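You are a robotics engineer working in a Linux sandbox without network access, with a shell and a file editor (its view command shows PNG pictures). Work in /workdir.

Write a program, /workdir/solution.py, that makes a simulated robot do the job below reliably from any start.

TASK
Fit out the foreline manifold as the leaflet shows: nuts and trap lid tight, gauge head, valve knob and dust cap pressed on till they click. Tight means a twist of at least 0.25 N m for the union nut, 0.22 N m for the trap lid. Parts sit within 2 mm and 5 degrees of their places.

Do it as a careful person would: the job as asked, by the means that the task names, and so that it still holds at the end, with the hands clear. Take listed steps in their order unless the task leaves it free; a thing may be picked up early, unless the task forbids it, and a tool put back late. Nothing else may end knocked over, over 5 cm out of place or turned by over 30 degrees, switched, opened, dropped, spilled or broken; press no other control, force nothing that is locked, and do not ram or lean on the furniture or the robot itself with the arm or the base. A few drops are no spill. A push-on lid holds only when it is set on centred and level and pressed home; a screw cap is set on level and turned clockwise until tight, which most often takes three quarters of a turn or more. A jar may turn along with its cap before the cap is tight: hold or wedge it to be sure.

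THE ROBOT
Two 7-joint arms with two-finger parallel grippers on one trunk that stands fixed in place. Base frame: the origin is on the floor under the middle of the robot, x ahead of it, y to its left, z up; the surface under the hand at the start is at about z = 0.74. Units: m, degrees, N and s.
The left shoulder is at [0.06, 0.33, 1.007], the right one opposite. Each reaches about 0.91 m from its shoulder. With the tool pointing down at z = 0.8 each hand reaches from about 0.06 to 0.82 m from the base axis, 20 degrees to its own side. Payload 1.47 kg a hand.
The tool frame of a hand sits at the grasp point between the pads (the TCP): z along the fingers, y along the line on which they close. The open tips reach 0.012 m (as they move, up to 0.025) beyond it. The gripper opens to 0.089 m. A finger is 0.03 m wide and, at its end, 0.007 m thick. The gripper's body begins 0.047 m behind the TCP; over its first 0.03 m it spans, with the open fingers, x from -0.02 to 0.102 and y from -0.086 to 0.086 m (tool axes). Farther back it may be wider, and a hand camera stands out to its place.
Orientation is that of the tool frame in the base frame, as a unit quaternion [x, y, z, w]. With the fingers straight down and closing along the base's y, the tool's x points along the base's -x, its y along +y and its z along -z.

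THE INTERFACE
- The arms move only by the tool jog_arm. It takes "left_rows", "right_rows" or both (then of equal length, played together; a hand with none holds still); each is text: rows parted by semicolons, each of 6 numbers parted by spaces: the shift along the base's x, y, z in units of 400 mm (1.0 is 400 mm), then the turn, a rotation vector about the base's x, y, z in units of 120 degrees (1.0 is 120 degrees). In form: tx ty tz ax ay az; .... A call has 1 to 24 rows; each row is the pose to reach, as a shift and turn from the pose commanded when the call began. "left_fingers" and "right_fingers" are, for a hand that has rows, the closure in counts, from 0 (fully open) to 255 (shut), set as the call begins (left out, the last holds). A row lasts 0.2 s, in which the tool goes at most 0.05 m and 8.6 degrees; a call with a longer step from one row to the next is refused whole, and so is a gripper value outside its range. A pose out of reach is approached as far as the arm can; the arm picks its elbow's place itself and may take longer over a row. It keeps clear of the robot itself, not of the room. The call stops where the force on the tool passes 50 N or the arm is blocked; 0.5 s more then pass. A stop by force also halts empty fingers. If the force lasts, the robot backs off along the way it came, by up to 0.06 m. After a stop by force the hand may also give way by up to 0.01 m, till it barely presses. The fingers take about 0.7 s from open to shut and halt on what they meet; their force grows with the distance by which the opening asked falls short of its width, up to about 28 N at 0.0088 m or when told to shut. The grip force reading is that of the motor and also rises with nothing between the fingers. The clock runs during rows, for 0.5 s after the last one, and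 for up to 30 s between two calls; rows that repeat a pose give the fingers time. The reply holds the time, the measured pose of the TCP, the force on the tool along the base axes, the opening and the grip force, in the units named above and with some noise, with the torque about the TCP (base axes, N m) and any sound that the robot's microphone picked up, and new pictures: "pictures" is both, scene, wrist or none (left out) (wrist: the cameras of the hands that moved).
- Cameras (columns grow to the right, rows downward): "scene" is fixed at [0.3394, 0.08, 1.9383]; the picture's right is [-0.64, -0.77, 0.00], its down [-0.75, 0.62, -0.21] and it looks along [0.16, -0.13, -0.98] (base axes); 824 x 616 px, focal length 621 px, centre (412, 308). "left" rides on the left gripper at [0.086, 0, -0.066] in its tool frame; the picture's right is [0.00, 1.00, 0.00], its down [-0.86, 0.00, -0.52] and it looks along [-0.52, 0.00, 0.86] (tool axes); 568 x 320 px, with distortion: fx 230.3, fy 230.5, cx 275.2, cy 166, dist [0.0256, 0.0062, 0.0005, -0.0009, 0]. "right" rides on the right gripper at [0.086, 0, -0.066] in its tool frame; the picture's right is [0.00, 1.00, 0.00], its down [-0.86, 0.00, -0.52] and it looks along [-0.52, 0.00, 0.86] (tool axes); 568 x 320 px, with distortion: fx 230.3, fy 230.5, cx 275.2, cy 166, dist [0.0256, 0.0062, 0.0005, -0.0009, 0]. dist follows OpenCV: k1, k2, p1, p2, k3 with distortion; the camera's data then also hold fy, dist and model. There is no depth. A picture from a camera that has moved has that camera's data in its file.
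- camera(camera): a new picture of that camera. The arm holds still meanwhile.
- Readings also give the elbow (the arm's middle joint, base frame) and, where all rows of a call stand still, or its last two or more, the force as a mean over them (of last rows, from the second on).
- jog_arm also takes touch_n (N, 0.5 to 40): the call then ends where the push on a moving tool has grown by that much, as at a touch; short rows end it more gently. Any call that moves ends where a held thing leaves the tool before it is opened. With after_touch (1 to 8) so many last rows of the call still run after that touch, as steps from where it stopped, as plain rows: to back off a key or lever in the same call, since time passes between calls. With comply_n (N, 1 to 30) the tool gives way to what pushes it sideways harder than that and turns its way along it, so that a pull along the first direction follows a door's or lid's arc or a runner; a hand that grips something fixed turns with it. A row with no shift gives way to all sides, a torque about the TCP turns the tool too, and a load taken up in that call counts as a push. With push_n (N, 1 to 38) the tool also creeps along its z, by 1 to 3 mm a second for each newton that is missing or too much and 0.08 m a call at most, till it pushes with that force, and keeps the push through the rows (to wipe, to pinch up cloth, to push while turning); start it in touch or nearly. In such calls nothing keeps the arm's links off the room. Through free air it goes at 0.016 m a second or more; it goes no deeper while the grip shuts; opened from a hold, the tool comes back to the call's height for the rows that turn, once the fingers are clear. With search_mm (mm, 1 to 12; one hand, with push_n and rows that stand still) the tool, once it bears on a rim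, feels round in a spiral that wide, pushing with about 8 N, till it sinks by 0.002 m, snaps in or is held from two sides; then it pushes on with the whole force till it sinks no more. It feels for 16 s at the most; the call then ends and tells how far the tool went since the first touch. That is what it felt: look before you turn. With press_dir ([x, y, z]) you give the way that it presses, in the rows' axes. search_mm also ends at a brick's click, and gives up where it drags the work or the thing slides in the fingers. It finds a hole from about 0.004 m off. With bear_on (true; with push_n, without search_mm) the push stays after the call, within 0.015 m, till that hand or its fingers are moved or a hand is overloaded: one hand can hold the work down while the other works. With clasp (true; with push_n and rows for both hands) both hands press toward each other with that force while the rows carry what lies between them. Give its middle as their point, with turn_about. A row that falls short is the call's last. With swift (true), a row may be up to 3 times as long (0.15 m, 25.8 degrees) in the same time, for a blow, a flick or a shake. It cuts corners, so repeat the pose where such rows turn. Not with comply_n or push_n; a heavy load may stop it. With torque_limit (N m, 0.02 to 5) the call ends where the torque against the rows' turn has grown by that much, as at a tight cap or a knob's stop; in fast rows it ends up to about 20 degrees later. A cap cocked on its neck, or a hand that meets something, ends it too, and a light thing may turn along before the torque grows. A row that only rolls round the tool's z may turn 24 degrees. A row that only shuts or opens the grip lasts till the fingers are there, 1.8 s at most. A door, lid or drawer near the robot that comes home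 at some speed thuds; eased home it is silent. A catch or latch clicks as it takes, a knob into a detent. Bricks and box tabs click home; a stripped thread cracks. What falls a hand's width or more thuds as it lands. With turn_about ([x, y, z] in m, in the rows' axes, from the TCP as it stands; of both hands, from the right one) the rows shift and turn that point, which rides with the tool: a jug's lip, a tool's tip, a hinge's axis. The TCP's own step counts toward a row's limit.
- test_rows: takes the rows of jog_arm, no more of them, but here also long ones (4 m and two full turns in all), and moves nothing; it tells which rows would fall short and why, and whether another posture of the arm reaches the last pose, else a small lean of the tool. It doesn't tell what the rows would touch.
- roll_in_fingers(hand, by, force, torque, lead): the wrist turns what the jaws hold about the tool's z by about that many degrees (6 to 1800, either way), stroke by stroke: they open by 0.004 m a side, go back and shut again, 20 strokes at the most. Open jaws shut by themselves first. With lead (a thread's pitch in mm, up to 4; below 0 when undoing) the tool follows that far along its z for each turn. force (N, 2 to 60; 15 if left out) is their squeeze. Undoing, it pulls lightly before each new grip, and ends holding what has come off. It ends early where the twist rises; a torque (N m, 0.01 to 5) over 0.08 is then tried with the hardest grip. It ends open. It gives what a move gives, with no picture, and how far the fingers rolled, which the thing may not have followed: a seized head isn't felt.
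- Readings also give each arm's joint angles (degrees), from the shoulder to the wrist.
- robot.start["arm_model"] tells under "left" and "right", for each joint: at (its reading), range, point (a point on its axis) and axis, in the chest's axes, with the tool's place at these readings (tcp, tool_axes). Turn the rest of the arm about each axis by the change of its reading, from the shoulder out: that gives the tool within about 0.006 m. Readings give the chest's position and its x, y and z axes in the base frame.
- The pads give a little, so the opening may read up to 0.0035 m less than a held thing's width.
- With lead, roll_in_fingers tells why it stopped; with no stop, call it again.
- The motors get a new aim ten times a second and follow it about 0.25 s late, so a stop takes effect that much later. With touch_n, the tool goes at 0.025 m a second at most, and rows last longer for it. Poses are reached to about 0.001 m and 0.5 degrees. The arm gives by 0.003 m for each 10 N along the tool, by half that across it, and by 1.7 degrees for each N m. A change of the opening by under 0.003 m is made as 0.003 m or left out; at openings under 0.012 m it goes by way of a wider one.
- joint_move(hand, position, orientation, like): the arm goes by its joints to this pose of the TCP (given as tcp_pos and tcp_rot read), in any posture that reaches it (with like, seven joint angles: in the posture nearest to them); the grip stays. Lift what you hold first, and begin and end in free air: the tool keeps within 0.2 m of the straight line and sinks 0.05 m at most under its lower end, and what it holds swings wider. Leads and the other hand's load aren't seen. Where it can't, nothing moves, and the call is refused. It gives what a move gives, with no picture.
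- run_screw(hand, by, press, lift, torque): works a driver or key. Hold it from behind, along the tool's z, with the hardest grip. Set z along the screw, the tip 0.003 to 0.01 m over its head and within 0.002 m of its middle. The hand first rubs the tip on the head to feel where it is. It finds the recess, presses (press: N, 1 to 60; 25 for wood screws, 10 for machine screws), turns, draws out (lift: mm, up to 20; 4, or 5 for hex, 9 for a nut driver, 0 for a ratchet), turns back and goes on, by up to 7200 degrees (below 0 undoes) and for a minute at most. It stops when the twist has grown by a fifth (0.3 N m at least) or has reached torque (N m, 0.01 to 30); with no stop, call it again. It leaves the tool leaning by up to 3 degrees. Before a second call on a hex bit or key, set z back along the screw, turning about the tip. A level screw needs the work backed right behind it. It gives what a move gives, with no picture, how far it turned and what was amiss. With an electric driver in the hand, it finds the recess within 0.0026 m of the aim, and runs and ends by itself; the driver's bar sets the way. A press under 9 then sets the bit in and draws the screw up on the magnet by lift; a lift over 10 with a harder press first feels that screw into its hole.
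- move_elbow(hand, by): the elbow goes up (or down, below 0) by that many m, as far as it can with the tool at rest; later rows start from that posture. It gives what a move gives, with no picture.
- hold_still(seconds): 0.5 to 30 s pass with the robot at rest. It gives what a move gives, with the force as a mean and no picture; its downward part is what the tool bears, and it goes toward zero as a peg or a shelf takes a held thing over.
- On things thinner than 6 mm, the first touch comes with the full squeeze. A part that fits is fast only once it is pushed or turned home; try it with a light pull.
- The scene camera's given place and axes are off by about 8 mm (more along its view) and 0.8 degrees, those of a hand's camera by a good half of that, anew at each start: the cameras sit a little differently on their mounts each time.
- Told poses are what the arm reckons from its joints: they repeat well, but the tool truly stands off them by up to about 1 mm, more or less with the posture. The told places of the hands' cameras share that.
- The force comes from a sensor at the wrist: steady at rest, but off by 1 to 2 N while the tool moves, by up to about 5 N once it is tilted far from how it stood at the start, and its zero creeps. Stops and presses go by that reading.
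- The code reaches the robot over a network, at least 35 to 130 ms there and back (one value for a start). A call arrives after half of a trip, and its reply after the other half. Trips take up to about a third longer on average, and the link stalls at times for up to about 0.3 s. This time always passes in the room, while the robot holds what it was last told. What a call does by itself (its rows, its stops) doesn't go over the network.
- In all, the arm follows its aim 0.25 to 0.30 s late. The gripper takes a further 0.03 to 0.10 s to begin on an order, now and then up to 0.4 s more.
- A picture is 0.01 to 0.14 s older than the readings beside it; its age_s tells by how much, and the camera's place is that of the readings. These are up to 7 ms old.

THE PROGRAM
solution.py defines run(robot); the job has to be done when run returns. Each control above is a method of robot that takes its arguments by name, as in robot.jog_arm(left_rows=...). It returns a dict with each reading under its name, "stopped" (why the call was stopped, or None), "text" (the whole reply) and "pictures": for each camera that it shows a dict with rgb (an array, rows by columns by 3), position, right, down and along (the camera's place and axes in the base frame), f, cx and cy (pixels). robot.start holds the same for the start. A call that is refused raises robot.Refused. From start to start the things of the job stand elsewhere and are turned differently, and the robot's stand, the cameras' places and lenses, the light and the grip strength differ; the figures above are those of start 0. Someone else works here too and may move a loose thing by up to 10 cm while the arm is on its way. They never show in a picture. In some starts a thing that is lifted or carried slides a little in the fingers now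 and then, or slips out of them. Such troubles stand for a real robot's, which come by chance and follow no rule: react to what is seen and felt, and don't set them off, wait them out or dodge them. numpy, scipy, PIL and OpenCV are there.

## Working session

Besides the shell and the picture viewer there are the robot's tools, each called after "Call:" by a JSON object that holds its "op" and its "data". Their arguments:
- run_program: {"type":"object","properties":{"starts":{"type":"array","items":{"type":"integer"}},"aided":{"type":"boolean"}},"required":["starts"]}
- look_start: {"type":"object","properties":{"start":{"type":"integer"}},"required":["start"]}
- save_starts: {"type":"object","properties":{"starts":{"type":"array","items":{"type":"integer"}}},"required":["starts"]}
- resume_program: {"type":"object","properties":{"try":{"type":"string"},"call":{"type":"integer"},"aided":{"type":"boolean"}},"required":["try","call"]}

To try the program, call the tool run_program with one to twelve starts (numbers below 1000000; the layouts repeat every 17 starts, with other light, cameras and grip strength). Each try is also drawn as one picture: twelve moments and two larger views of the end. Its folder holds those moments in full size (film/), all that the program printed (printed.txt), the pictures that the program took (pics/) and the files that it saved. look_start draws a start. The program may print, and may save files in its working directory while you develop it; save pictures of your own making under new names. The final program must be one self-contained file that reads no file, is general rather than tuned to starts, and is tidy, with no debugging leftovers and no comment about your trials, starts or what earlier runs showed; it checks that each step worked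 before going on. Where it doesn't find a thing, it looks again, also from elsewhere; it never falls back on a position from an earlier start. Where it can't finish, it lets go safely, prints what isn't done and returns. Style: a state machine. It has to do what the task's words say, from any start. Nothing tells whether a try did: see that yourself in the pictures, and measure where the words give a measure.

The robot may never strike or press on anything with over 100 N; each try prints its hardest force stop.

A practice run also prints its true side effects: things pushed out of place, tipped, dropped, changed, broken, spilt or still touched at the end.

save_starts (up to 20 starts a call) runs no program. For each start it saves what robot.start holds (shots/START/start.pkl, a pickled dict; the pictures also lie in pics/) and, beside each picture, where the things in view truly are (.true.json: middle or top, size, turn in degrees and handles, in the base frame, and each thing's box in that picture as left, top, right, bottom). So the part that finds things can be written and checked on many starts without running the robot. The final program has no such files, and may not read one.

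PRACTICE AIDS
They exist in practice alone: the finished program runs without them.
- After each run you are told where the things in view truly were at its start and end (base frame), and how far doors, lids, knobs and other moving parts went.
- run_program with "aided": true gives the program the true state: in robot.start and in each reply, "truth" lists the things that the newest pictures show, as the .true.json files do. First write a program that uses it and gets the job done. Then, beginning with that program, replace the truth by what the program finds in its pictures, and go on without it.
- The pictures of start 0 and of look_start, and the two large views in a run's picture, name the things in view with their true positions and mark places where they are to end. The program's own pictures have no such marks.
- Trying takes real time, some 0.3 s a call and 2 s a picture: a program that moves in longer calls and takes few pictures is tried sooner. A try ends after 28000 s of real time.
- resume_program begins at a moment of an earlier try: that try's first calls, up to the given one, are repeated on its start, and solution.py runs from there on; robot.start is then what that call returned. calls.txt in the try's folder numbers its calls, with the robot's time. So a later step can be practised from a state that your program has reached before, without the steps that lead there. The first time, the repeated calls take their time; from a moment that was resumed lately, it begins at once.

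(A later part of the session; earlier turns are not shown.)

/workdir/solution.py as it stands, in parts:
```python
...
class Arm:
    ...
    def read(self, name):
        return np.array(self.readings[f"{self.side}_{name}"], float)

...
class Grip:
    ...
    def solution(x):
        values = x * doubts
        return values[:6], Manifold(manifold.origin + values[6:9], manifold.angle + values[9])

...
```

```bash
cd /workdir/dev; sed -n 400,780p src/g_job.py
```

```text
        if lookout is None:
            self.survey(self.scene(), origin, 0.66)
        else:
            spot, twist = np.append(lookout[0][:2], BENCH + 0.19), lookout[1]
            self.use(min(self.arms, key=lambda arm: apart(arm.shoulder, spot) + (not arm.rims)
                         + 0.15 * (arm is not self.arm)))
            travel(self.arm, self.arm.within_reach(spot, twist), self.terrain(), 0.085)
            self.survey(self.arm.look(), spot, 0.22)
        return self.choose

    def approach(self):
        """Looks at the part from just above it, since it may have been moved."""
        grip, arm, old = self.grip, self.grip.arm, self.grip.body
        self.use(arm)
        for pose in viewpoints(grip, self.terrain()):
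            travel(arm, pose, self.terrain(), grip.opening)
            seen = [s.body for s in self.survey(arm.look(), old.middle, 0.13)
                    if s.body.kind == old.kind and apart(s.body.middle, old.middle) < 0.02]
            if seen or not any(s.body is old for s in self.loose):
                break
        if not seen:
            self.lose(old)
            raise Trouble(f"the {old.kind} is not where it was seen")
        body, yaw = seen[0], grip.pose.yaw
        if body.lying:
            yaw += wrap(2 * (bearing(body.axis) - yaw)) / 2
        alike = abs(body.lean - old.lean) < 5 and (not old.lying or body.axis @ old.axis > 0.9)
        self.grip = alike and try_grip(arm, body, self.terrain(body), yaw, grip.pose.tilt,
                                       *([grip.then.tilt] if grip.then else []))
        dev("AGAIN", ((body.middle - old.middle) * 1e3).round(1), self.grip and round(self.grip.clearance * 1e3, 1))  #dev
        if self.grip and self.grip.clearance > 0.6 * min(grip.clearance, 0.01):
            return self.take
        self.loose = self.loose_but(body) + [Sighting(body, 1.0, 0.5, 1.0)]
        return self.choose

    # ------------------------------------------------------------ states: taking and carrying

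    def shut_on(self, body, width):
        """Grips a part, which the fingers centre between them."""
        arm = self.arm
        opening = arm.opening
        arm.set_fingers(0.0)
        reached = arm.opening
        if abs(reached - width) > 2.5 * MM:
            arm.set_fingers(opening)
            raise Trouble(f"the fingers shut to {reached / MM:.0f} mm on the {body.kind}")
        closing = arm.axes[:, 1]
        arm.take_up(body.moved(closing * ((arm.position - body.middle) @ closing)))

    def take(self):
        """Feels the bench beside the part and grips the part at a known height over it."""
        grip, arm, rise = self.grip, self.arm, 0.0
        self.spurned.append((arm, grip.pose))
        travel(arm, grip.above, self.terrain(), grip.opening)
        self.lose(grip.body)
        lowest = grip.pose.at_height(BENCH + tip_drop(arm.opening, grip.pose.tilt))
        if arm.feel_down(lowest, 3 * MM) if grip.low_down else arm.slide(grip.pose, 5 * MM, touch_n=4):
            rise = arm.position[2] - lowest.position[2]
            if rise > 3.3 * MM:
                raise Trouble(f"a finger met something over the {grip.body.kind}")
        dev("LEVEL", round(BENCH + rise, 4), arm.read("wrist_force"), (arm.position - grip.pose.position).round(4))  #dev
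        arm.go(grip.pose.shifted(UP * rise), 0.015)
        self.shut_on(grip.body.moved(UP * rise), grip.width)
        dev("HELD", grip.body.kind, "w %.4f" % arm.opening, (arm.load.base * 1e3).round(1))  #dev
        sabotage(self)  #dev
        self.spurned.pop()
        return self.set_down if self.relay else self.carry

    def over_port(self, height, offset=(0.0, 0.0), yaw=None):
        """The pose that holds the part's bottom at this height over its port's rim."""
        arm = self.arm
        offset = np.add(offset, self.stems.get(self.task.port, 0.0))
        pose = Pose(arm.rims[self.task.port] + [*offset, height], arm.pose.yaw if yaw is None else yaw)
        return pose.shifted(-pose.axes @ arm.load.base)

    def carry(self):
        rim = self.arm.rims[self.task.port]
        clear = self.stack_top(self.task.port) - rim[2] + 0.02
        travel(self.arm, self.over_port(clear, yaw=self.port_yaw(rim)), self.terrain())
        return self.seat

    def roomy_spots(self, radius):
        """Spots of the work area with room for a part, the handiest first."""
        area, spots = self.work_area(), disc_grid(self.manifold.origin, 0.5, 0.015)
        spots = spots[(spots[:, :2] @ area[:, :2].T + area[:, 2]).max(1) < -0.025]
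        local = (spots - self.manifold.origin) @ level_axes(self.manifold.angle)
        room = np.linalg.norm(np.maximum(np.abs(local[:, :2]) - [0.05, 0.22], 0), axis=1)
        for body in [s.body for s in self.loose]:
            room = np.minimum(room, np.linalg.norm((spots - body.middle)[:, :2], axis=1) - body.spread)
        costs = (0.5 / room.clip(MM, 0.085) + 6 * np.linalg.norm(spots - self.arm.position, axis=1)
                 + 20 * (local[:, 0] > 0.02))
        return [spots[k] for k in np.argsort(costs) if room[k] > radius + 0.012]

    def free_pose(self):
        """A pose for setting the held part down, if may be where it can be brought on."""
        arm, load, tilt = self.arm, self.arm.load, self.grip.pose.tilt
        now, later = self.terrain(), self.terrain(finished=True)
        takers = self.servers(self.task.port) if self.grip.body.upright else [arm]
        spots = self.roomy_spots(self.grip.body.spread)
        handy = [spot for spot in spots if any(0.2 < taker.stretch(Pose(spot + UP * 0.1, 0.0))
                                               < taker.STRETCH - 0.02 for taker in takers)]
        for choice, least, terrain in ((handy, 9 * MM, later), (handy, 3 * MM, now), (spots, 3 * MM, None)):
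            for spot in choice:
                pose = setting_pose(load, spot, arm.aim(spot), tilt)
                if not arm.reaches(pose):
                    continue
                body = settled(pose.holding(load))
                giving = [grip for grip in grips(arm, body, now, [tilt]) if grip.clearance > least]
                if giving and (terrain is None or any(grip.clearance > least for grip in
                                                      self.onward_grips(self.task, body, terrain))):
                    return setting_pose(load, spot, giving[0].pose.yaw, tilt)
        raise Trouble(f"there is no room to set the {load.kind} down")

    def set_down(self):
        """Sets the held part on the bench, to be taken afresh."""
        arm, opening = self.arm, self.grip.opening
        if self.grip.then:
            pose = setting_pose(arm.load, self.grip.body.foot, self.grip.then.yaw, self.grip.then.tilt)
            travel(arm, pose.shifted(UP * HOVER), self.terrain())
        for _ in range(0 if self.grip.then else 4):
            pose = self.free_pose()
            travel(arm, pose.shifted(UP * HOVER), self.terrain())
            self.survey(arm.look(), pose.holding(arm.load).middle, 0.11, [arm.held, arm.held.moved(-UP * 0.012)])
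            if self.terrain().clearance(pose.carry(skin_of(opening, arm.load))) > 2 * MM:
                break
        touched = arm.feel_down(pose, 4 * MM)
        dev("DOWN", touched, arm.held.foot.round(4), round(arm.held.lean))  #dev
        if not touched or arm.held.foot[2] > BENCH + 0.018:
            arm.go(pose.shifted(UP * HOVER))
            self.loose.append(Sighting(Body(self.task.kind, pose.holding(arm.load).foot), 0.0, 0.0, 0.0))
            raise Trouble("the bench is not free there")
        self.loose.append(Sighting(settled(arm.held), 1.0, 0.7, 1.0))
        arm.let_go(opening)
        arm.go(pose.shifted(UP * HOVER), 0.02)
        return self.choose

    # ------------------------------------------------------------ states: fitting a part

    def depth(self):
        return float(self.arm.held.base[2] - self.arm.rims[self.task.port][2])

    def lower(self, offset):
        """Lowers the part, aiming afresh on the way, until it meets something."""
        way, above = FITS[self.task.kind], FITS[self.task.kind].entry + 2.5 * MM
        heights = np.linspace(self.depth(), above, int(abs(self.depth() - above) / 0.02) + 3)[1:]
        stages = [(height, 4 * MM) for height in heights]
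        if way.entry - way.seat > 0.012:
            stages += [(way.entry - 3 * MM, MM), (way.seat + 2 * MM, 2.5 * MM)]
        for height, pace in stages + [(way.seat - 4 * MM, MM)]:
            if self.arm.slide(self.over_port(height, offset), pace, touch_n=3.5 if pace == MM else 4):
                return

    def seat(self):
        """Sets the part on. Where it meets the rim instead, it is tried a little to the side.

        Only over a mate that is clamped does the hand feel round for the way in: it would drag a loose one.
        A part that is stopped far too high has slid in the fingers.
        """
        arm, task, way = self.arm, self.task, FITS[self.task.kind]
        arm.clicked = False
        wider = circle(1.7 * MM, 6) if task.misfits % 2 else np.zeros((0, 3))
        for offset in np.concatenate([np.zeros((1, 3)), circle(0.9 * MM, 4), wider])[:, :2]:
            self.lower(offset)
            depth = self.depth()
            dev("SEAT", task.kind, (offset * 1e3).round(1), "depth %.1f" % (depth * 1e3), ((arm.held.base - arm.rims[task.port])[:2] * 1e3).round(2))  #dev
            if way.on <= depth < way.entry + 6 * MM and way.pressed:
                if way.snug:
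                    arm.push(self.over_port(way.home, offset), 17)
                else:
                    arm.send([STILL] * 2, push_n=12, search_mm=3)
                depth = self.depth()
                dev("FELT", "depth %.1f" % (depth * 1e3), ((arm.held.base - arm.rims[task.port])[:2] * 1e3).round(2), arm.read("wrist_force"), arm.pose.tilt, [l for l in arm.readings["text"].split("\n") if not l.startswith(("left", "right", "chest", "t:", "truth"))])  #dev
            if way.is_on(depth) or arm.clicked:
                task.body = self.on_port(task, depth if way.pressed else way.seat)
                self.upset.discard(task.kind)
                arm.let_go(HOLDS[task.kind].width + 0.011)
                return self.screw if way.torque else self.press if way.pressed else self.check
            if depth < way.on or depth > way.entry + (6 if task.misfits % 2 else 2.5) * MM:
                break
            arm.go(self.over_port(max(depth, way.entry) + 3 * MM, offset), 5 * MM)
        task.misfits += 1
        if task.misfits > 1 or depth < way.on:
            self.upset.add(task.kind)
            self.doubt_port(task.port)
        raise Trouble(f"the {task} does not go on")

    def twist_felt(self, zero):
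        return float(self.arm.read("wrist_torque")[2] - zero)

    def screw(self):
        """Turns the nut or lid down stroke by stroke, and then by small steps to well over its torque."""
        arm, task, way, hold = self.arm, self.task, FITS[self.task.kind], HOLDS[self.task.kind]
        rim = arm.rims[task.port]
        ahead = (task.body.base[2] - self.on_port(task, way.home).base[2]) / PITCH * 360
        while ahead > -1100:
            arm.set_fingers(hold.width + 0.011)
            arm.roll(150 - arm.wrist_angle)
            height = way.home + max(ahead, 0) / 360 * PITCH + hold.low + tip_reach(hold.width)
            arm.go(Pose(rim + UP * height, arm.pose.yaw))
            zero = self.twist_felt(0.0)
            arm.set_fingers(0.0)
            if abs(arm.opening - hold.width) > 2.5 * MM:
                arm.set_fingers(hold.width + 0.011)
                raise Trouble(f"the {task} is not square in the fingers")
            start = arm.wrist_angle
            while arm.wrist_angle > -140:
                free = ahead - (start - arm.wrist_angle) - 100
                pace = 10.0 if free > 10 else 2.0
                angle = min(arm.wrist_angle + 150, 16 * pace, max(free, 32))
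                stopped = arm.roll(-angle, pace, angle / 360 * PITCH, torque_limit=0.15)
                dev("TURN", round(ahead - start + arm.wrist_angle), arm.read("wrist_torque"), arm.read("wrist_force"), bool(stopped))  #dev
                if stopped and self.tighten(zero):
                    dev("TIGHT", round(ahead - start + arm.wrist_angle))  #dev
                    arm.set_fingers(hold.width + 0.011)
                    task.body, task.fast = self.on_port(task, way.home), True
                    return self.check
            ahead -= start - arm.wrist_angle
        arm.set_fingers(hold.width + 0.011)
        raise Trouble(f"the {task} does not come tight")

    def tighten(self, zero):
        """Turns on by small steps; returns whether the twist has passed the torque asked for."""
        arm, torque, twists = self.arm, FITS[self.task.kind].torque, []
        while len(twists) < 12 and arm.wrist_angle > -168:
            arm.roll(-2.0, 1.1)
            twists.append(self.twist_felt(zero))
            dev("NUDGE", round(arm.wrist_angle, 1), round(twists[-1], 2), arm.read("wrist_force"))  #dev
            if twists[-1] > 1.45 * torque:
                return True
            if len(twists) >= 5 and max(twists[-3:]) < 0.08:
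                break
        return len(twists) >= 4 and min(twists[-4:]) > 1.15 * torque

    def tips_on(self, depth):
        """The pose in which the finger tips touch the top of the part when its bottom is at this depth."""
        kind, rim = self.task.kind, self.arm.rims[self.task.port]
        height = depth + SHAPES[kind].height + tip_reach(FITS[kind].span)
        return Pose(rim + [*np.add((0, 0), self.stems.get(self.task.port, 0.0)), height], self.port_yaw(rim))

    def feel_top(self):
        """The depth at which the finger tips find the part, or None if it is not on its port."""
        arm, task, way = self.arm, self.task, FITS[self.task.kind]
        thought = task.body.base[2] - self.on_port(task, 0.0).base[2]
        above = self.tips_on(max(way.entry, thought) + 0.012)
        if apart(arm.position, above.position) > 0.012:
            travel(arm, above, self.terrain())
        else:
            arm.go(replace(above, yaw=arm.pose.yaw), 0.015)
            arm.roll(arm.twist(above) - arm.wrist_angle)
        arm.set_fingers(way.span)
        touched = arm.feel_down(self.tips_on(thought), thought - way.home + 3 * MM)
        depth = arm.position[2] - self.tips_on(0.0).position[2]
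        dev("TOP", task.kind, touched, "depth %.1f" % (depth * 1e3))  #dev
        return depth if touched and depth > way.home - 1.4 * MM else None

    def press(self):
        """Presses the part home with the shut finger tips, harder and harder until it clicks."""
        arm, task, way = self.arm, self.task, FITS[self.task.kind]
        if self.feel_top() is None:
            raise Trouble(f"the {task} is not under the fingers")
        home = self.tips_on(way.home)

        def enough(force):
            return force > 15 and (arm.clicked if way.clicks else arm.position[2] < home.position[2] + 0.5 * MM)

        short = arm.push(home.shifted(-UP * 4 * MM), 41, enough) - home.position[2]
        dev("PRESSED", task.kind, "depth %.1f" % ((way.home + short) * 1e3), arm.clicked)  #dev
        arm.go(home.shifted(UP * (short + 0.012)), 0.01)
        task.body = self.on_port(task, way.home + max(short, 0.0))
        if short > (2.5 * MM if arm.clicked else 1.2 * MM):
            raise Trouble(f"the {task} does not go home")
        task.fast = True
        return self.check

    def check(self):
        """Looks at the part on its port. Where the picture leaves doubt, the fingers feel it."""
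        arm, task = self.arm, self.task
        rim = arm.rims[task.port]
        arm.go(Pose(np.append(rim[:2], self.stack_top(task.port) + 0.04), arm.pose.yaw), 0.02)
        arm.set_fingers(0.07)
        expected = Body(task.kind, rim + UP * FITS[task.kind].home)
        others = [body for body in self.built() if body is not task.body and body.top > expected.base[2]]
        freedoms = np.concatenate([LEVEL * MM, [[0, 0, 0.5 * MM, 0, 0, 0]], np.roll(LEVEL, 3, 1) * 0.04])
        view = arm.look()
        body, quality = fit_edges(view, expected, freedoms, 2 * MM, others)
        if task.kind == "union nut":
            kind = next(other.kind for other in self.tasks if other.port == task.port and other.step == 4)
            stem, clear = fit_edges(view, Body(kind, rim + UP * FITS[kind].home), LEVEL * MM, 2 * MM, [body])
            self.stems[task.port] = (stem.base - rim)[:2].clip(-1.3 * MM, 1.3 * MM) * (clear > 0.3)
            dev("STEM", kind, ((stem.base - rim) * 1e3).round(2), round(clear, 2))  #dev
        dev("CHECK", task.kind, ((body.middle - expected.middle) * 1e3).round(2), "lean %.1f q %.2f" % (body.lean, quality))  #dev
        if quality < 0.3 or body.lean > 3 or np.linalg.norm(body.middle - expected.middle) > 1.8 * MM:
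            return self.examine
        return self.tick_off

    def examine(self):
        """Feels how high a doubtful part stands on its port, and goes on by that."""
        task, way = self.task, FITS[self.task.kind]
        self.use(min(self.servers(task.port), key=lambda arm: arm is not self.arm))
        self.arm.clicked, depth = False, self.feel_top()
        self.arm.go(self.arm.pose.shifted(UP * 0.012), 0.01)
        if depth is None:
            self.lose(task.body)
            self.upset.add(task.kind)
            task.body, task.fast = None, False
            for port in PORTS:
                self.doubt_port(port)
            raise Trouble(f"the {task.kind} is not on its port")
        if depth < way.home + 1.4 * MM and task.fast == bool(way.torque or way.pressed):
            return self.tick_off
        task.tries += 2
        task.body = self.on_port(task, depth - 0.7 * MM)
        if way.torque and way.is_on(depth):
            return self.screw
        return self.press if way.pressed and depth < way.entry + 0.5 * MM else self.take_off

    def take_off(self):
        """Takes a part that stands too high off its port again."""
        arm, task = self.arm, self.task
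        body = task.body.moved(np.append((arm.rims[task.port] - task.body.base)[:2], 0))
        self.grip = Grip(arm, body, grip_pose(body, arm.pose.yaw, 0), HOLDS[task.kind].width,
                         2 * body.shape.radius + 0.014)
        arm.set_fingers(self.grip.opening)
        if arm.slide(self.grip.pose, 3 * MM, touch_n=4):
            raise Trouble(f"a finger met something beside the {task}")
        self.shut_on(body, self.grip.width)
        task.body, task.fast = None, False
        return self.set_down

    def tick_off(self):
        self.task.done = True
        print(f"done: {self.task}")
        return self.choose

    # ------------------------------------------------------------ setbacks and the end

    def recover(self, trouble):
        """Counts a setback and picks the state that makes it good."""
        self.task.tries += 1
        if not all(self.servers(port) for port in PORTS):
            self.task.tries += 4
            return self.calibrate if self.manifold else self.find_work
        if isinstance(trouble, Dropped):
            self.note_drop(self.arm.held)
            self.arm.load = None
        return self.set_down if self.arm.load else self.choose

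    def note_drop(self, body):
        """A part that fell may lie any way up, and may have landed on a port or knocked what is on one."""
        self.lose(body)
        self.upset.add(body.kind)
        for port in PORTS:
            distance = apart(self.manifold.socket(port).base, body.middle)
            if port == self.task.port and distance < 0.02 and not self.relay:
                self.task.body = self.on_port(self.task, FITS[body.kind].seat)
            elif distance < 0.07:
                self.doubt_port(port)

    def finish(self):
        for arm in self.arms if self.manifold else ():
            try:
                if arm.load:
                    self.set_down()
                self.park(arm)
            except (Trouble, self.robot.Refused) as trouble:
                print(f"the {arm.side} hand stays where it is: {trouble}")
        for task in self.open_tasks:
            print(f"not done: {task}")
        if not self.open_tasks:
            print("the manifold is fitted out")


def run(robot):
    Job(robot).run()
```

```bash
cd /workdir/dev; cat build.py devtail.py; python build.py dev; python -c "import ast;ast.parse(open('/workdir/solution.py').read())"
```

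```text
import glob,os,sys,base64,zlib
d=os.path.dirname(os.path.abspath(__file__))
s=''.join(open(f).read() for f in sorted(glob.glob(d+'/src/*.py')))
if len(sys.argv)>1:
    s+=open(d+'/devtail.py').read()
    r=None
    if len(sys.argv)>3: r=(int(sys.argv[3]),base64.b64encode(zlib.compress(open(f'{d}/../runs/{sys.argv[2]}/ckpt_{sys.argv[3]}.pkl','rb').read())).decode(),eval(sys.argv[4]) if len(sys.argv)>4 else {})
    s+='RESUME = %r\n'%(r,)
    if os.environ.get('SAB'): s+=open(d+'/'+os.environ['SAB']).read()
else: s=''.join(l for l in s.splitlines(True) if not l.rstrip().endswith('#dev')).replace('def run(self, first=None):','def run(self):')
compile(s,'solution.py','exec'); open(d+'/../solution.py','w').write(s); print(s.count('\n'),'lines')


import builtins, pickle, time, traceback
_log = []; _state = {"t": 0.0, "n": 0}
np.set_printoptions(precision=4, suppress=True, linewidth=250, legacy="1.25")
def dev(*a):
    with open("log.txt", "a") as f: builtins.print("%4d %6.1f" % (_state["n"], _state["t"]), *a, file=f)
def print(*a):
    dev("PRINT", *a)
    if not str(a[0]).startswith("done"): _log.append(str(a[0])[:70])
class Proxy:
    def __init__(s, r): s.r = r; s.start = r.start; s.Refused = r.Refused
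    def __getattr__(s, name):
        def call(**k):
            q = getattr(s.r, name)(**k); _state["n"] += 1; _state["t"] = q.get("t", _state["t"])
            h = "left" if "left_rows" in k else "right" if "right_rows" in k else k.get("hand")
            extra = [l for l in q["text"].split("\n") if not l.startswith(("left_", "right_", "chest", "t:", "left joints", "right joints", "truth", "taken"))]
            with open("calls.log", "a") as f:
                builtins.print(_state["n"], _state["t"], name, {a: (b.count(";") + 1 if a.endswith("rows") else b) for a, b in k.items()},
                    *([q[h + "_" + n] for n in ("tcp_pos", "tcp_rot", "wrist_force", "wrist_torque", "grip_width", "joint angles", "elbow")] if h else []), extra or "", file=f)
            if q.get("truth"):
                with open("truth.log", "a") as f: builtins.print(_state["n"], [(t["name"], t["centre"], t.get("tilt")) for t in (q["truth"]["things"] if isinstance(q["truth"], dict) else q["truth"])], file=f)
            if any("heard" in l or "out of reach" in l for l in extra): dev("TEXT", extra)
            return q
        return call
import io, base64, zlib
class _P(pickle.Pickler):
    def persistent_id(s, o):
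        if isinstance(o, Proxy): return "ROBOT"
        if isinstance(o, View): return "NONE"
        if isinstance(o, dict) and "rgb" in o: return "NONE"
        if isinstance(o, type) and o.__module__ == Job.__module__: return o.__name__
def checkpoint(job):
    with open("ckpt_%d.pkl" % _state["n"], "wb") as f: _P(f).dump(job)
def restore(data, robot):
    class U(pickle.Unpickler):
        def persistent_load(s, k): return robot if k == "ROBOT" else None if k == "NONE" else globals()[k]
    return U(io.BytesIO(zlib.decompress(base64.b64decode(data)))).load()
SABOTAGE = None
def sabotage(job):
    if SABOTAGE: SABOTAGE(job)
def run(robot):
    robot = Proxy(robot); first = None; t0 = time.time()
    if RESUME:
        job = restore(RESUME[1], robot); _state["n"] = RESUME[0]; first = job.choose
        for k, v in RESUME[2].items(): job.__dict__.setdefault(k, v)
    else: job = Job(robot)
    try: job.run(first)
    except Exception: dev(traceback.format_exc()); _log.append(traceback.format_exc()[-300:])
    dev("REAL", time.time() - t0)
    builtins.print("done %d; " % sum(t.done for t in job.tasks), " | ".join([l for l in _log if not l.startswith("not done")][-5:]))
2157 lines
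```

Call:
{"op": "run_program", "data": {"starts": [18,20,21,22,23,24,26,27,28,30,31,32], "aided": true}}

```text
start 18: the program ran to its end; ended at 1310 s after 761 calls; force stops 0; side effects: none; picture: runs/019_start18/film.png
truly, at the start (base frame, m): small centring ring middle [0.38, 0.049, 0.745], turned -70.0 degrees; gauge tube middle [0.429, -0.098, 0.766], turned -109.0 degrees; small centring ring middle [0.661, 0.209, 0.745], turned 48.0 degrees; valve housing middle [0.547, -0.291, 0.763], turned 36.0 degrees; small centring ring middle [0.67, 0.039, 0.745], turned 127.0 degrees; blanking stopper middle [0.671, -0.102, 0.756], turned -172.0 degrees; small centring ring middle [0.493, 0.09, 0.745], turned 104.0 degrees; hose nozzle middle [0.432, -0.259, 0.765], turned -135.0 degrees; drying cartridge middle [0.405, 0.357, 0.763], turned 16.0 degrees; large centring ring middle [0.494, 0.351, 0.745], turned 124.0 degrees; union nut middle [0.436, 0.249, 0.752], turned -119.0 degrees; union nut middle [0.752, 0.382, 0.752], turned -123.0 degrees; union nut middle [0.477, 0.161, 0.752], turned -146.0 degrees; union nut middle [0.339, -0.044, 0.752], turned 50.0 degrees; gauge head middle [0.461, 0.007, 0.758], turned 116.0 degrees; valve knob middle [0.374, -0.171, 0.748], turned -133.0 degrees
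truly, at the end (base frame, m): gauge tube middle [0.575, 0.099, 0.821], turned 18.0 degrees; valve housing middle [0.575, 0.02, 0.818], turned 32.0 degrees; blanking stopper middle [0.575, -0.06, 0.811], turned 137.0 degrees; hose nozzle middle [0.576, -0.14, 0.82], turned -136.0 degrees; union nut middle [0.575, -0.06, 0.793], turned -40.0 degrees; union nut middle [0.575, -0.14, 0.793], turned -49.0 degrees; union nut middle [0.575, 0.1, 0.793], turned 160.0 degrees; union nut middle [0.575, 0.02, 0.793], turned 132.0 degrees; gauge head middle [0.575, 0.099, 0.855], turned 86.0 degrees; valve knob middle [0.575, 0.02, 0.839], turned -149.0 degrees; dust cap middle [0.576, -0.14, 0.837], turned 11.0 degrees; trap lid middle [0.575, 0.182, 0.819], turned -79.0 degrees; yellow plug middle [0.382, 0.544, 0.746], turned 0.0 degrees; orange plug middle [0.424, 0.544, 0.746], turned 0.0 degrees; green plug middle [0.466, 0.544, 0.746], turned 0.0 degrees
done 18;  the manifold is fitted out

start 20: the program ran to its end; ended at 1093 s after 497 calls; force stops 0; side effects: none; picture: runs/019_start20/film.png
truly, at the start (base frame, m): small centring ring middle [0.551, 0.142, 0.745], turned 135.0 degrees; gauge tube middle [0.617, -0.304, 0.766], turned 39.0 degrees; small centring ring middle [0.424, 0.376, 0.745], turned -42.0 degrees; valve housing middle [0.798, 0.127, 0.763], turned 81.0 degrees; small centring ring middle [0.575, 0.238, 0.745], turned -92.0 degrees; blanking stopper middle [0.429, -0.389, 0.756], turned -151.0 degrees; small centring ring middle [0.534, -0.155, 0.745], turned -178.0 degrees; hose nozzle middle [0.699, -0.107, 0.765], turned -45.0 degrees; drying cartridge middle [0.637, 0.3, 0.763], turned -137.0 degrees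; large centring ring middle [0.707, -0.007, 0.745], turned -95.0 degrees; union nut middle [0.719, 0.368, 0.752], turned -54.0 degrees; union nut middle [0.464, 0.188, 0.752], turned 95.0 degrees; union nut middle [0.426, 0.076, 0.752], turned -94.0 degrees; union nut middle [0.488, -0.023, 0.752], turned -175.0 degrees; gauge head middle [0.506, -0.217, 0.758], turned -173.0 degrees; valve knob middle [0.547, -0.366, 0.748], turned 127.0 degrees
truly, at the end (base frame, m): small centring ring middle [0.62, -0.11, 0.795], turned 154.0 degrees; gauge tube middle [0.617, -0.304, 0.766], turned 39.0 degrees; small centring ring middle [0.626, -0.19, 0.792], turned -31.0 degrees; valve housing middle [0.798, 0.127, 0.763], turned 81.0 degrees; small centring ring middle [0.625, 0.05, 0.792], turned -80.0 degrees; blanking stopper middle [0.429, -0.389, 0.756], turned -151.0 degrees; small centring ring middle [0.625, -0.03, 0.792], turned -112.0 degrees; hose nozzle middle [0.699, -0.107, 0.765], turned -45.0 degrees; drying cartridge middle [0.625, 0.132, 0.797], turned -114.0 degrees; large centring ring middle [0.625, 0.132, 0.81], turned -103.0 degrees; union nut middle [0.719, 0.368, 0.752], turned -54.0 degrees; union nut middle [0.464, 0.188, 0.752], turned 95.0 degrees; union nut middle [0.426, 0.076, 0.752], turned -94.0 degrees; union nut middle [0.488, -0.023, 0.752], turned -175.0 degrees; gauge head middle [0.506, -0.217, 0.758], turned -173.0 degrees; valve knob middle [0.547, -0.366, 0.748], turned 127.0 degrees
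done 5;  setback: the small ring is not to be seen | setback: the small ring is not to be seen | setback: the small ring is not to be seen | setback: the small ring is not to be seen | setback: the small ring is not to be seen

start 21: the program ran to its end; ended at 3871 s after 1475 calls; force stops 0; side effects: none; picture: runs/019_start21/film.png
truly, at the start (base frame, m): small centring ring middle [0.569, -0.109, 0.745], turned 101.0 degrees; gauge tube middle [0.668, -0.3, 0.766], turned -170.0 degrees; small centring ring middle [0.56, 0.189, 0.745], turned 39.0 degrees; valve housing middle [0.566, -0.208, 0.763], turned -48.0 degrees; small centring ring middle [0.493, -0.148, 0.745], turned 74.0 degrees; blanking stopper middle [0.516, -0.4, 0.756], turned 26.0 degrees; small centring ring middle [0.587, -0.301, 0.745], turned -169.0 degrees; hose nozzle middle [0.774, -0.004, 0.765], turned -138.0 degrees; drying cartridge middle [0.585, 0.348, 0.763], turned 140.0 degrees; large centring ring middle [0.785, 0.316, 0.745], turned -107.0 degrees; union nut middle [0.667, 0.311, 0.752], turned 135.0 degrees; union nut middle [0.522, 0.078, 0.752], turned -112.0 degrees; union nut middle [0.568, -0.015, 0.752], turned -84.0 degrees; union nut middle [0.779, 0.144, 0.752], turned 35.0 degrees; gauge head middle [0.497, -0.259, 0.758], turned -76.0 degrees; valve knob middle [0.597, -0.408, 0.748], turned -21.0 degrees
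truly, at the end (base frame, m): 
done 16;  setback: the valve knob on the vent port does not go on | setback: the valve knob on the vent port does not go on | setback: the valve knob on the vent port does not go on | setback: the valve knob on the vent port is not under the fingers | setback: the valve knob is not on its port

start 22: the program ran to its end; ended at 974 s after 486 calls; force stops 0; side effects: vac nut on the floor; picture: runs/019_start22/film.png
truly, at the start (base frame, m): small centring ring middle [0.736, -0.064, 0.745], turned -58.0 degrees; gauge tube middle [0.531, -0.181, 0.766], turned 149.0 degrees; small centring ring middle [0.673, 0.22, 0.745], turned 28.0 degrees; valve housing middle [0.524, -0.076, 0.763], turned 86.0 degrees; small centring ring middle [0.428, -0.011, 0.745], turned -156.0 degrees; blanking stopper middle [0.5, -0.313, 0.756], turned -4.0 degrees; small centring ring middle [0.726, 0.016, 0.745], turned 167.0 degrees; hose nozzle middle [0.426, -0.128, 0.765], turned -102.0 degrees; drying cartridge middle [0.712, 0.145, 0.763], turned -61.0 degrees; large centring ring middle [0.534, 0.189, 0.745], turned 53.0 degrees; union nut middle [0.428, 0.21, 0.752], turned -96.0 degrees; union nut middle [0.419, 0.129, 0.752], turned -100.0 degrees; union nut middle [0.532, 0.098, 0.752], turned 173.0 degrees; union nut middle [0.526, 0.296, 0.752], turned -62.0 degrees; gauge head middle [0.456, -0.207, 0.758], turned -73.0 degrees; valve knob middle [0.693, -0.261, 0.748], turned -122.0 degrees
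truly, at the end (base frame, m): gauge tube middle [0.626, 0.049, 0.821], turned -154.0 degrees; small centring ring middle [0.625, -0.03, 0.792], turned 17.0 degrees; valve housing middle [0.625, -0.03, 0.818], turned 127.0 degrees; small centring ring middle [0.626, 0.049, 0.792], turned -154.0 degrees; blanking stopper middle [0.626, -0.111, 0.811], turned 63.0 degrees; hose nozzle middle [0.625, -0.19, 0.82], turned -102.0 degrees; drying cartridge middle [0.626, 0.132, 0.798], turned -30.0 degrees; large centring ring middle [0.625, 0.132, 0.81], turned 40.0 degrees; union nut middle [0.428, 0.21, 0.752], turned -96.0 degrees; union nut middle [0.532, 0.098, 0.752], turned 173.0 degrees; union nut middle [0.526, 0.296, 0.752], turned -62.0 degrees; gauge head middle [0.456, -0.207, 0.758], turned -73.0 degrees; valve knob middle [0.693, -0.261, 0.748], turned -122.0 degrees; dust cap middle [0.615, -0.326, 0.752], turned -94.0 degrees; trap lid middle [0.689, -0.407, 0.761], turned 99.0 degrees; yellow plug middle [0.432, 0.494, 0.746], turned 0.0 degrees
done 10;  setback: the union nut is not to be seen | setback: the union nut is not to be seen | setback: the union nut is not to be seen | setback: the union nut is not to be seen | setback: the union nut is not to be seen

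start 23: the program ran to its end; ended at 1240 s after 707 calls; force stops 0; side effects: none; picture: runs/019_start23/film.png
truly, at the start (base frame, m): small centring ring middle [0.468, 0.085, 0.745], turned -86.0 degrees; gauge tube middle [0.449, -0.388, 0.766], turned 87.0 degrees; small centring ring middle [0.706, -0.162, 0.745], turned -130.0 degrees; valve housing middle [0.527, -0.324, 0.763], turned 26.0 degrees; small centring ring middle [0.704, -0.09, 0.745], turned -127.0 degrees; blanking stopper middle [0.689, -0.234, 0.756], turned 152.0 degrees; small centring ring middle [0.494, -0.498, 0.745], turned -62.0 degrees; hose nozzle middle [0.72, -0.449, 0.765], turned -146.0 degrees; drying cartridge middle [0.673, 0.138, 0.763], turned -70.0 degrees; large centring ring middle [0.6, 0.216, 0.745], turned 166.0 degrees; union nut middle [0.516, 0.277, 0.752], turned 12.0 degrees; union nut middle [0.449, 0.006, 0.752], turned 107.0 degrees; union nut middle [0.533, 0.019, 0.752], turned -10.0 degrees; union nut middle [0.522, -0.091, 0.752], turned -43.0 degrees; gauge head middle [0.526, -0.175, 0.758], turned -9.0 degrees; valve knob middle [0.641, -0.387, 0.748], turned 170.0 degrees
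truly, at the end (base frame, m): gauge tube middle [0.626, -0.05, 0.821], turned 125.0 degrees; valve housing middle [0.626, -0.13, 0.818], turned 135.0 degrees; blanking stopper middle [0.626, -0.21, 0.811], turned -137.0 degrees; hose nozzle middle [0.625, -0.291, 0.82], turned -146.0 degrees; union nut middle [0.625, -0.29, 0.793], turned 1.0 degrees; union nut middle [0.625, -0.05, 0.793], turned 149.0 degrees; union nut middle [0.625, -0.13, 0.793], turned -72.0 degrees; union nut middle [0.625, -0.21, 0.793], turned -96.0 degrees; gauge head middle [0.626, -0.05, 0.855], turned -68.0 degrees; valve knob middle [0.626, -0.13, 0.839], turned -52.0 degrees; dust cap middle [0.625, -0.291, 0.837], turned -76.0 degrees; trap lid middle [0.625, 0.032, 0.819], turned 168.0 degrees; yellow plug middle [0.432, 0.394, 0.746], turned 0.0 degrees; orange plug middle [0.474, 0.394, 0.746], turned 0.0 degrees
done 18;  setback: the union nut left the fingers | setback: the right hand was stopped: stopped in row 5 (right hand): th | setback: the union nut left the fingers | the manifold is fitted out

start 24: the program ran to its end; ended at 1432 s after 794 calls; force stops 0; side effects: none; picture: runs/019_start24/film.png
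truly, at the start (base frame, m): small centring ring middle [0.733, 0.126, 0.745], turned 5.0 degrees; gauge tube middle [0.547, -0.325, 0.766], turned 134.0 degrees; small centring ring middle [0.767, -0.104, 0.745], turned -95.0 degrees; valve housing middle [0.54, -0.25, 0.763], turned 51.0 degrees; small centring ring middle [0.591, -0.082, 0.745], turned -13.0 degrees; blanking stopper middle [0.573, -0.435, 0.756], turned -169.0 degrees; small centring ring middle [0.563, 0.008, 0.745], turned -89.0 degrees; hose nozzle middle [0.745, -0.29, 0.765], turned -95.0 degrees; drying cartridge middle [0.536, 0.256, 0.763], turned -55.0 degrees; large centring ring middle [0.598, 0.13, 0.745], turned -56.0 degrees; union nut middle [0.621, 0.284, 0.752], turned 72.0 degrees; union nut middle [0.737, 0.225, 0.752], turned 138.0 degrees; union nut middle [0.491, -0.016, 0.752], turned -100.0 degrees; union nut middle [0.49, -0.105, 0.752], turned -178.0 degrees; gauge head middle [0.483, 0.082, 0.758], turned -100.0 degrees; valve knob middle [0.472, -0.454, 0.748], turned -150.0 degrees
truly, at the end (base frame, m): gauge tube middle [0.675, -0.051, 0.821], turned 134.0 degrees; valve housing middle [0.675, -0.13, 0.818], turned 50.0 degrees; blanking stopper middle [0.675, -0.21, 0.811], turned 133.0 degrees; hose nozzle middle [0.675, -0.29, 0.82], turned -159.0 degrees; union nut middle [0.675, -0.29, 0.793], turned -22.0 degrees; union nut middle [0.675, -0.21, 0.793], turned 105.0 degrees; union nut middle [0.675, -0.13, 0.793], turned -161.0 degrees; union nut middle [0.675, -0.05, 0.793], turned -179.0 degrees; gauge head middle [0.675, -0.051, 0.855], turned -175.0 degrees; valve knob middle [0.675, -0.13, 0.839], turned -34.0 degrees; dust cap middle [0.675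, -0.29, 0.837], turned -13.0 degrees; trap lid middle [0.675, 0.032, 0.819], turned -123.0 degrees
done 18;  setback: a finger met something over the large ring | setback: the hose nozzle on the pump port does not go on | the manifold is fitted out

start 26: the program ran to its end; ended at 1355 s after 752 calls; force stops 0; side effects: none; picture: runs/019_start26/film.png
truly, at the start (base frame, m): small centring ring middle [0.501, 0.239, 0.745], turned -111.0 degrees; gauge tube middle [0.479, -0.087, 0.766], turned 2.0 degrees; small centring ring middle [0.467, -0.014, 0.745], turned 161.0 degrees; valve housing middle [0.403, 0.092, 0.763], turned 163.0 degrees; small centring ring middle [0.388, -0.027, 0.745], turned -145.0 degrees; blanking stopper middle [0.399, -0.099, 0.756], turned 175.0 degrees; small centring ring middle [0.653, 0.164, 0.745], turned -104.0 degrees; hose nozzle middle [0.505, -0.197, 0.765], turned -54.0 degrees; drying cartridge middle [0.707, 0.282, 0.763], turned 49.0 degrees; large centring ring middle [0.61, 0.362, 0.745], turned 158.0 degrees; union nut middle [0.443, 0.403, 0.752], turned -113.0 degrees; union nut middle [0.487, 0.125, 0.752], turned -110.0 degrees; union nut middle [0.643, 0.048, 0.752], turned -152.0 degrees; union nut middle [0.427, 0.317, 0.752], turned 132.0 degrees; gauge head middle [0.651, -0.075, 0.758], turned -79.0 degrees; valve knob middle [0.419, -0.262, 0.748], turned -163.0 degrees
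truly, at the end (base frame, m): gauge tube middle [0.575, 0.1, 0.821], turned -49.0 degrees; valve housing middle [0.575, 0.02, 0.818], turned 163.0 degrees; blanking stopper middle [0.575, -0.061, 0.811], turned 170.0 degrees; hose nozzle middle [0.575, -0.14, 0.82], turned 39.0 degrees; union nut middle [0.575, -0.14, 0.793], turned -100.0 degrees; union nut middle [0.575, 0.02, 0.793], turned -173.0 degrees; union nut middle [0.575, 0.1, 0.793], turned -125.0 degrees; union nut middle [0.575, -0.06, 0.793], turned 11.0 degrees; gauge head middle [0.575, 0.1, 0.855], turned 68.0 degrees; valve knob middle [0.575, 0.02, 0.839], turned 155.0 degrees; dust cap middle [0.575, -0.14, 0.837], turned -93.0 degrees; trap lid middle [0.575, 0.182, 0.819], turned -51.0 degrees; yellow plug middle [0.382, 0.544, 0.746], turned 0.0 degrees; orange plug middle [0.424, 0.544, 0.746], turned 0.0 degrees; green plug middle [0.466, 0.544, 0.746], turned 0.0 degrees
done 18;  setback: the union nut left the fingers | setback: the union nut left the fingers | the manifold is fitted out

start 27: the program ran to its end; ended at 138 s after 64 calls; force stops 0; side effects: none; picture: runs/019_start27/film.png
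truly, at the start (base frame, m): small centring ring middle [0.486, 0.239, 0.745], turned 20.0 degrees; gauge tube middle [0.896, -0.318, 0.766], turned -134.0 degrees; small centring ring middle [0.759, -0.043, 0.745], turned 156.0 degrees; valve housing middle [0.574, -0.162, 0.763], turned 14.0 degrees; small centring ring middle [0.5, -0.099, 0.745], turned 19.0 degrees; blanking stopper middle [0.692, -0.447, 0.756], turned -139.0 degrees; small centring ring middle [0.593, -0.092, 0.745], turned -17.0 degrees; hose nozzle middle [0.581, -0.015, 0.765], turned 142.0 degrees; drying cartridge middle [0.756, -0.13, 0.763], turned 128.0 degrees; large centring ring middle [0.599, 0.111, 0.745], turned 9.0 degrees; union nut middle [0.734, 0.187, 0.752], turned -57.0 degrees; union nut middle [0.645, 0.205, 0.752], turned -71.0 degrees; union nut middle [0.518, 0.068, 0.752], turned -57.0 degrees; union nut middle [0.492, -0.027, 0.752], turned -71.0 degrees; gauge head middle [0.472, -0.289, 0.758], turned -157.0 degrees; valve knob middle [0.754, -0.239, 0.748], turned -159.0 degrees
truly, at the end (base frame, m): small centring ring middle [0.486, 0.239, 0.745], turned 20.0 degrees; gauge tube middle [0.896, -0.318, 0.766], turned -134.0 degrees; small centring ring middle [0.759, -0.043, 0.745], turned 156.0 degrees; valve housing middle [0.574, -0.162, 0.763], turned 14.0 degrees; small centring ring middle [0.5, -0.099, 0.745], turned 19.0 degrees; blanking stopper middle [0.692, -0.447, 0.756], turned -139.0 degrees; small centring ring middle [0.593, -0.092, 0.745], turned -17.0 degrees; hose nozzle middle [0.581, -0.015, 0.765], turned 142.0 degrees; drying cartridge middle [0.756, -0.13, 0.763], turned 128.0 degrees; large centring ring middle [0.599,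 0.111, 0.745], turned 9.0 degrees; union nut middle [0.734, 0.187, 0.752], turned -57.0 degrees; union nut middle [0.645, 0.205, 0.752], turned -71.0 degrees; union nut middle [0.518, 0.068, 0.752], turned -57.0 degrees; union nut middle [0.492, -0.027, 0.752], turned -71.0 degrees; gauge head middle [0.472, -0.289, 0.758], turned -157.0 degrees; valve knob middle [0.754, -0.239, 0.748], turned -159.0 degrees
done 0;  setback: the right hand did not get there: out of reach | setback: the right hand did not get there: out of reach | setback: the right hand did not get there: out of reach | setback: the right hand did not get there: out of reach | setback: the right hand did not get there: out of reach

start 28: the program ran to its end; ended at 1967 s after 970 calls; force stops 1, the hardest at 50 N; side effects: none; picture: runs/019_start28/film.png
truly, at the start (base frame, m): small centring ring middle [0.534, -0.055, 0.745], turned 45.0 degrees; gauge tube middle [0.579, -0.312, 0.766], turned -119.0 degrees; small centring ring middle [0.579, 0.282, 0.745], turned 10.0 degrees; valve housing middle [0.707, 0.189, 0.763], turned -113.0 degrees; small centring ring middle [0.545, 0.187, 0.745], turned -160.0 degrees; blanking stopper middle [0.448, -0.267, 0.756], turned 157.0 degrees; small centring ring middle [0.711, 0.037, 0.745], turned -122.0 degrees; hose nozzle middle [0.714, -0.043, 0.765], turned -133.0 degrees; drying cartridge middle [0.509, 0.318, 0.763], turned 71.0 degrees; large centring ring middle [0.474, 0.4, 0.745], turned 126.0 degrees; union nut middle [0.607, 0.441, 0.752], turned -167.0 degrees; union nut middle [0.514, 0.069, 0.752], turned -147.0 degrees; union nut middle [0.47, 0.211, 0.752], turned -54.0 degrees; union nut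 middle [0.418, 0.06, 0.752], turned 36.0 degrees; gauge head middle [0.464, -0.043, 0.758], turned 50.0 degrees; valve knob middle [0.451, -0.13, 0.748], turned -177.0 degrees
truly, at the end (base frame, m): gauge tube middle [0.626, 0.099, 0.821], turned 135.0 degrees; valve housing middle [0.625, 0.019, 0.818], turned 159.0 degrees; blanking stopper middle [0.625, -0.06, 0.811], turned 158.0 degrees; hose nozzle middle [0.626, -0.14, 0.82], turned -27.0 degrees; union nut middle [0.625, -0.14, 0.793], turned 151.0 degrees; union nut middle [0.625, 0.1, 0.793], turned -101.0 degrees; union nut middle [0.625, -0.06, 0.793], turned -139.0 degrees; union nut middle [0.625, 0.02, 0.793], turned -9.0 degrees; gauge head middle [0.626, 0.099, 0.855], turned -28.0 degrees; valve knob middle [0.625, 0.019, 0.84], turned -177.0 degrees; dust cap middle [0.626, -0.14, 0.837], turned 35.0 degrees; trap lid middle [0.625, 0.182, 0.819], turned 31.0 degrees; yellow plug middle [0.432, 0.544, 0.746], turned 0.0 degrees; orange plug middle [0.474, 0.544, 0.746], turned 0.0 degrees; green plug middle [0.516, 0.544, 0.746], turned 0.0 degrees
done 17;  setback: the valve knob is not where it was seen | setback: the valve knob is not where it was seen | setback: the valve knob is not where it was seen | setback: the valve knob is not where it was seen | setback: the valve knob is not where it was seen

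start 30: the program ran to its end; ended at 1317 s after 732 calls; force stops 0; side effects: none; picture: runs/019_start30/film.png
truly, at the start (base frame, m): small centring ring middle [0.518, -0.244, 0.745], turned -23.0 degrees; gauge tube middle [0.612, -0.181, 0.766], turned -100.0 degrees; small centring ring middle [0.506, 0.176, 0.745], turned 165.0 degrees; valve housing middle [0.764, -0.001, 0.763], turned 45.0 degrees; small centring ring middle [0.783, -0.13, 0.745], turned -97.0 degrees; blanking stopper middle [0.595, -0.508, 0.756], turned 2.0 degrees; small centring ring middle [0.771, -0.249, 0.745], turned 38.0 degrees; hose nozzle middle [0.52, -0.385, 0.765], turned 172.0 degrees; drying cartridge middle [0.72, 0.117, 0.763], turned -136.0 degrees; large centring ring middle [0.674, 0.192, 0.745], turned -102.0 degrees; union nut middle [0.498, 0.249, 0.752], turned 99.0 degrees; union nut middle [0.6, 0.015, 0.752], turned 65.0 degrees; union nut middle [0.575, 0.101, 0.752], turned 45.0 degrees; union nut middle [0.52, -0.134, 0.752], turned 23.0 degrees; gauge head middle [0.6, -0.382, 0.758], turned 45.0 degrees; valve knob middle [0.5, 0.046, 0.748], turned 154.0 degrees
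truly, at the end (base frame, m): gauge tube middle [0.675, -0.05, 0.821], turned -6.0 degrees; valve housing middle [0.676, -0.13, 0.818], turned 51.0 degrees; blanking stopper middle [0.675, -0.21, 0.811], turned 0.0 degrees; hose nozzle middle [0.675, -0.29, 0.82], turned 109.0 degrees; union nut middle [0.675, -0.29, 0.793], turned -17.0 degrees; union nut middle [0.675, -0.21, 0.793], turned -12.0 degrees; union nut middle [0.675, -0.13, 0.793], turned 29.0 degrees; union nut middle [0.675, -0.05, 0.793], turned 22.0 degrees; gauge head middle [0.675, -0.05, 0.855], turned 170.0 degrees; valve knob middle [0.676, -0.13, 0.839], turned 159.0 degrees; dust cap middle [0.675, -0.29, 0.837], turned 11.0 degrees; trap lid middle [0.675, 0.032, 0.819], turned -108.0 degrees
done 18;  the manifold is fitted out

start 31: the program ran to its end; ended at 1221 s after 709 calls; force stops 1, the hardest at 50 N; side effects: none; picture: runs/019_start31/film.png
truly, at the start (base frame, m): small centring ring middle [0.696, -0.095, 0.745], turned -123.0 degrees; gauge tube middle [0.492, -0.81, 0.766], turned 76.0 degrees; small centring ring middle [0.618, -0.092, 0.745], turned 94.0 degrees; valve housing middle [0.471, -0.697, 0.763], turned -129.0 degrees; small centring ring middle [0.47, -0.584, 0.745], turned 1.0 degrees; blanking stopper middle [0.542, -0.596, 0.756], turned -174.0 degrees; small centring ring middle [0.74, -0.327, 0.745], turned -102.0 degrees; hose nozzle middle [0.696, -0.428, 0.765], turned -149.0 degrees; drying cartridge middle [0.574, -0.291, 0.763], turned -158.0 degrees; large centring ring middle [0.462, -0.176, 0.745], turned -66.0 degrees; union nut middle [0.52, -0.076, 0.752], turned 166.0 degrees; union nut middle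 [0.51, -0.516, 0.752], turned 61.0 degrees; union nut middle [0.436, -0.387, 0.752], turned -143.0 degrees; union nut middle [0.551, -0.362, 0.752], turned 86.0 degrees; gauge head middle [0.427, -0.483, 0.758], turned 164.0 degrees; valve knob middle [0.726, -0.58, 0.748], turned 153.0 degrees
truly, at the end (base frame, m): small centring ring middle [0.626, -0.51, 0.792], turned -154.0 degrees; gauge tube middle [0.625, -0.35, 0.821], turned 173.0 degrees; small centring ring middle [0.625, -0.35, 0.792], turned -11.0 degrees; valve housing middle [0.626, -0.429, 0.818], turned -107.0 degrees; blanking stopper middle [0.626, -0.51, 0.811], turned -116.0 degrees; hose nozzle middle [0.625, -0.59, 0.82], turned 97.0 degrees; drying cartridge middle [0.626, -0.268, 0.797], turned -73.0 degrees; large centring ring middle [0.625, -0.268, 0.81], turned 3.0 degrees; union nut middle [0.625, -0.51, 0.793], turned 123.0 degrees; union nut middle [0.625, -0.43, 0.793], turned 39.0 degrees; union nut middle [0.625, -0.35, 0.793], turned 171.0 degrees; union nut middle [0.625, -0.59, 0.793], turned 38.0 degrees; gauge head middle [0.625, -0.35, 0.855], turned 125.0 degrees; valve knob middle [0.626, -0.429, 0.839], turned 166.0 degrees; dust cap middle [0.625, -0.59, 0.837], turned -11.0 degrees; trap lid middle [0.625, -0.268, 0.819], turned 7.0 degrees
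done 18;  setback: the union nut on the pump port does not go on | the manifold is fitted out

start 32: the program ran to its end; ended at 1428 s after 794 calls; force stops 0; side effects: none; picture: runs/019_start32/film.png
truly, at the start (base frame, m): small centring ring middle [0.69, 0.389, 0.745], turned -60.0 degrees; gauge tube middle [0.765, -0.062, 0.766], turned -149.0 degrees; small centring ring middle [0.659, 0.26, 0.745], turned 12.0 degrees; valve housing middle [0.54, -0.009, 0.763], turned -174.0 degrees; small centring ring middle [0.572, 0.103, 0.745], turned 65.0 degrees; blanking stopper middle [0.6, -0.191, 0.756], turned 15.0 degrees; small centring ring middle [0.528, 0.335, 0.745], turned 156.0 degrees; hose nozzle middle [0.768, 0.063, 0.765], turned 47.0 degrees; drying cartridge middle [0.743, 0.182, 0.763], turned -124.0 degrees; large centring ring middle [0.815, 0.271, 0.745], turned 35.0 degrees; union nut middle [0.573, 0.245, 0.752], turned -145.0 degrees; union nut middle [0.489, 0.154, 0.752], turned 16.0 degrees; union nut middle [0.476, 0.058, 0.752], turned 90.0 degrees; union nut middle [0.463, -0.161, 0.752], turned 99.0 degrees; gauge head middle [0.556, -0.128, 0.758], turned -78.0 degrees; valve knob middle [0.509, -0.403, 0.748], turned 101.0 degrees
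truly, at the end (base frame, m): gauge tube middle [0.675, 0.05, 0.821], turned -131.0 degrees; valve housing middle [0.675, -0.03, 0.818], turned -99.0 degrees; blanking stopper middle [0.675, -0.109, 0.811], turned 71.0 degrees; hose nozzle middle [0.675, -0.191, 0.82], turned 61.0 degrees; union nut middle [0.675, 0.05, 0.793], turned -140.0 degrees; union nut middle [0.675, -0.19, 0.793], turned -65.0 degrees; union nut middle [0.675, -0.03, 0.793], turned 61.0 degrees; union nut middle [0.675, -0.11, 0.793], turned 44.0 degrees; gauge head middle [0.675, 0.05, 0.855], turned -104.0 degrees; valve knob middle [0.675, -0.03, 0.839], turned -179.0 degrees; dust cap middle [0.675, -0.191, 0.837], turned -72.0 degrees; trap lid middle [0.675, 0.132, 0.819], turned -86.0 degrees; yellow plug middle [0.482, 0.494, 0.746], turned 0.0 degrees
done 18;  the manifold is fitted out
```

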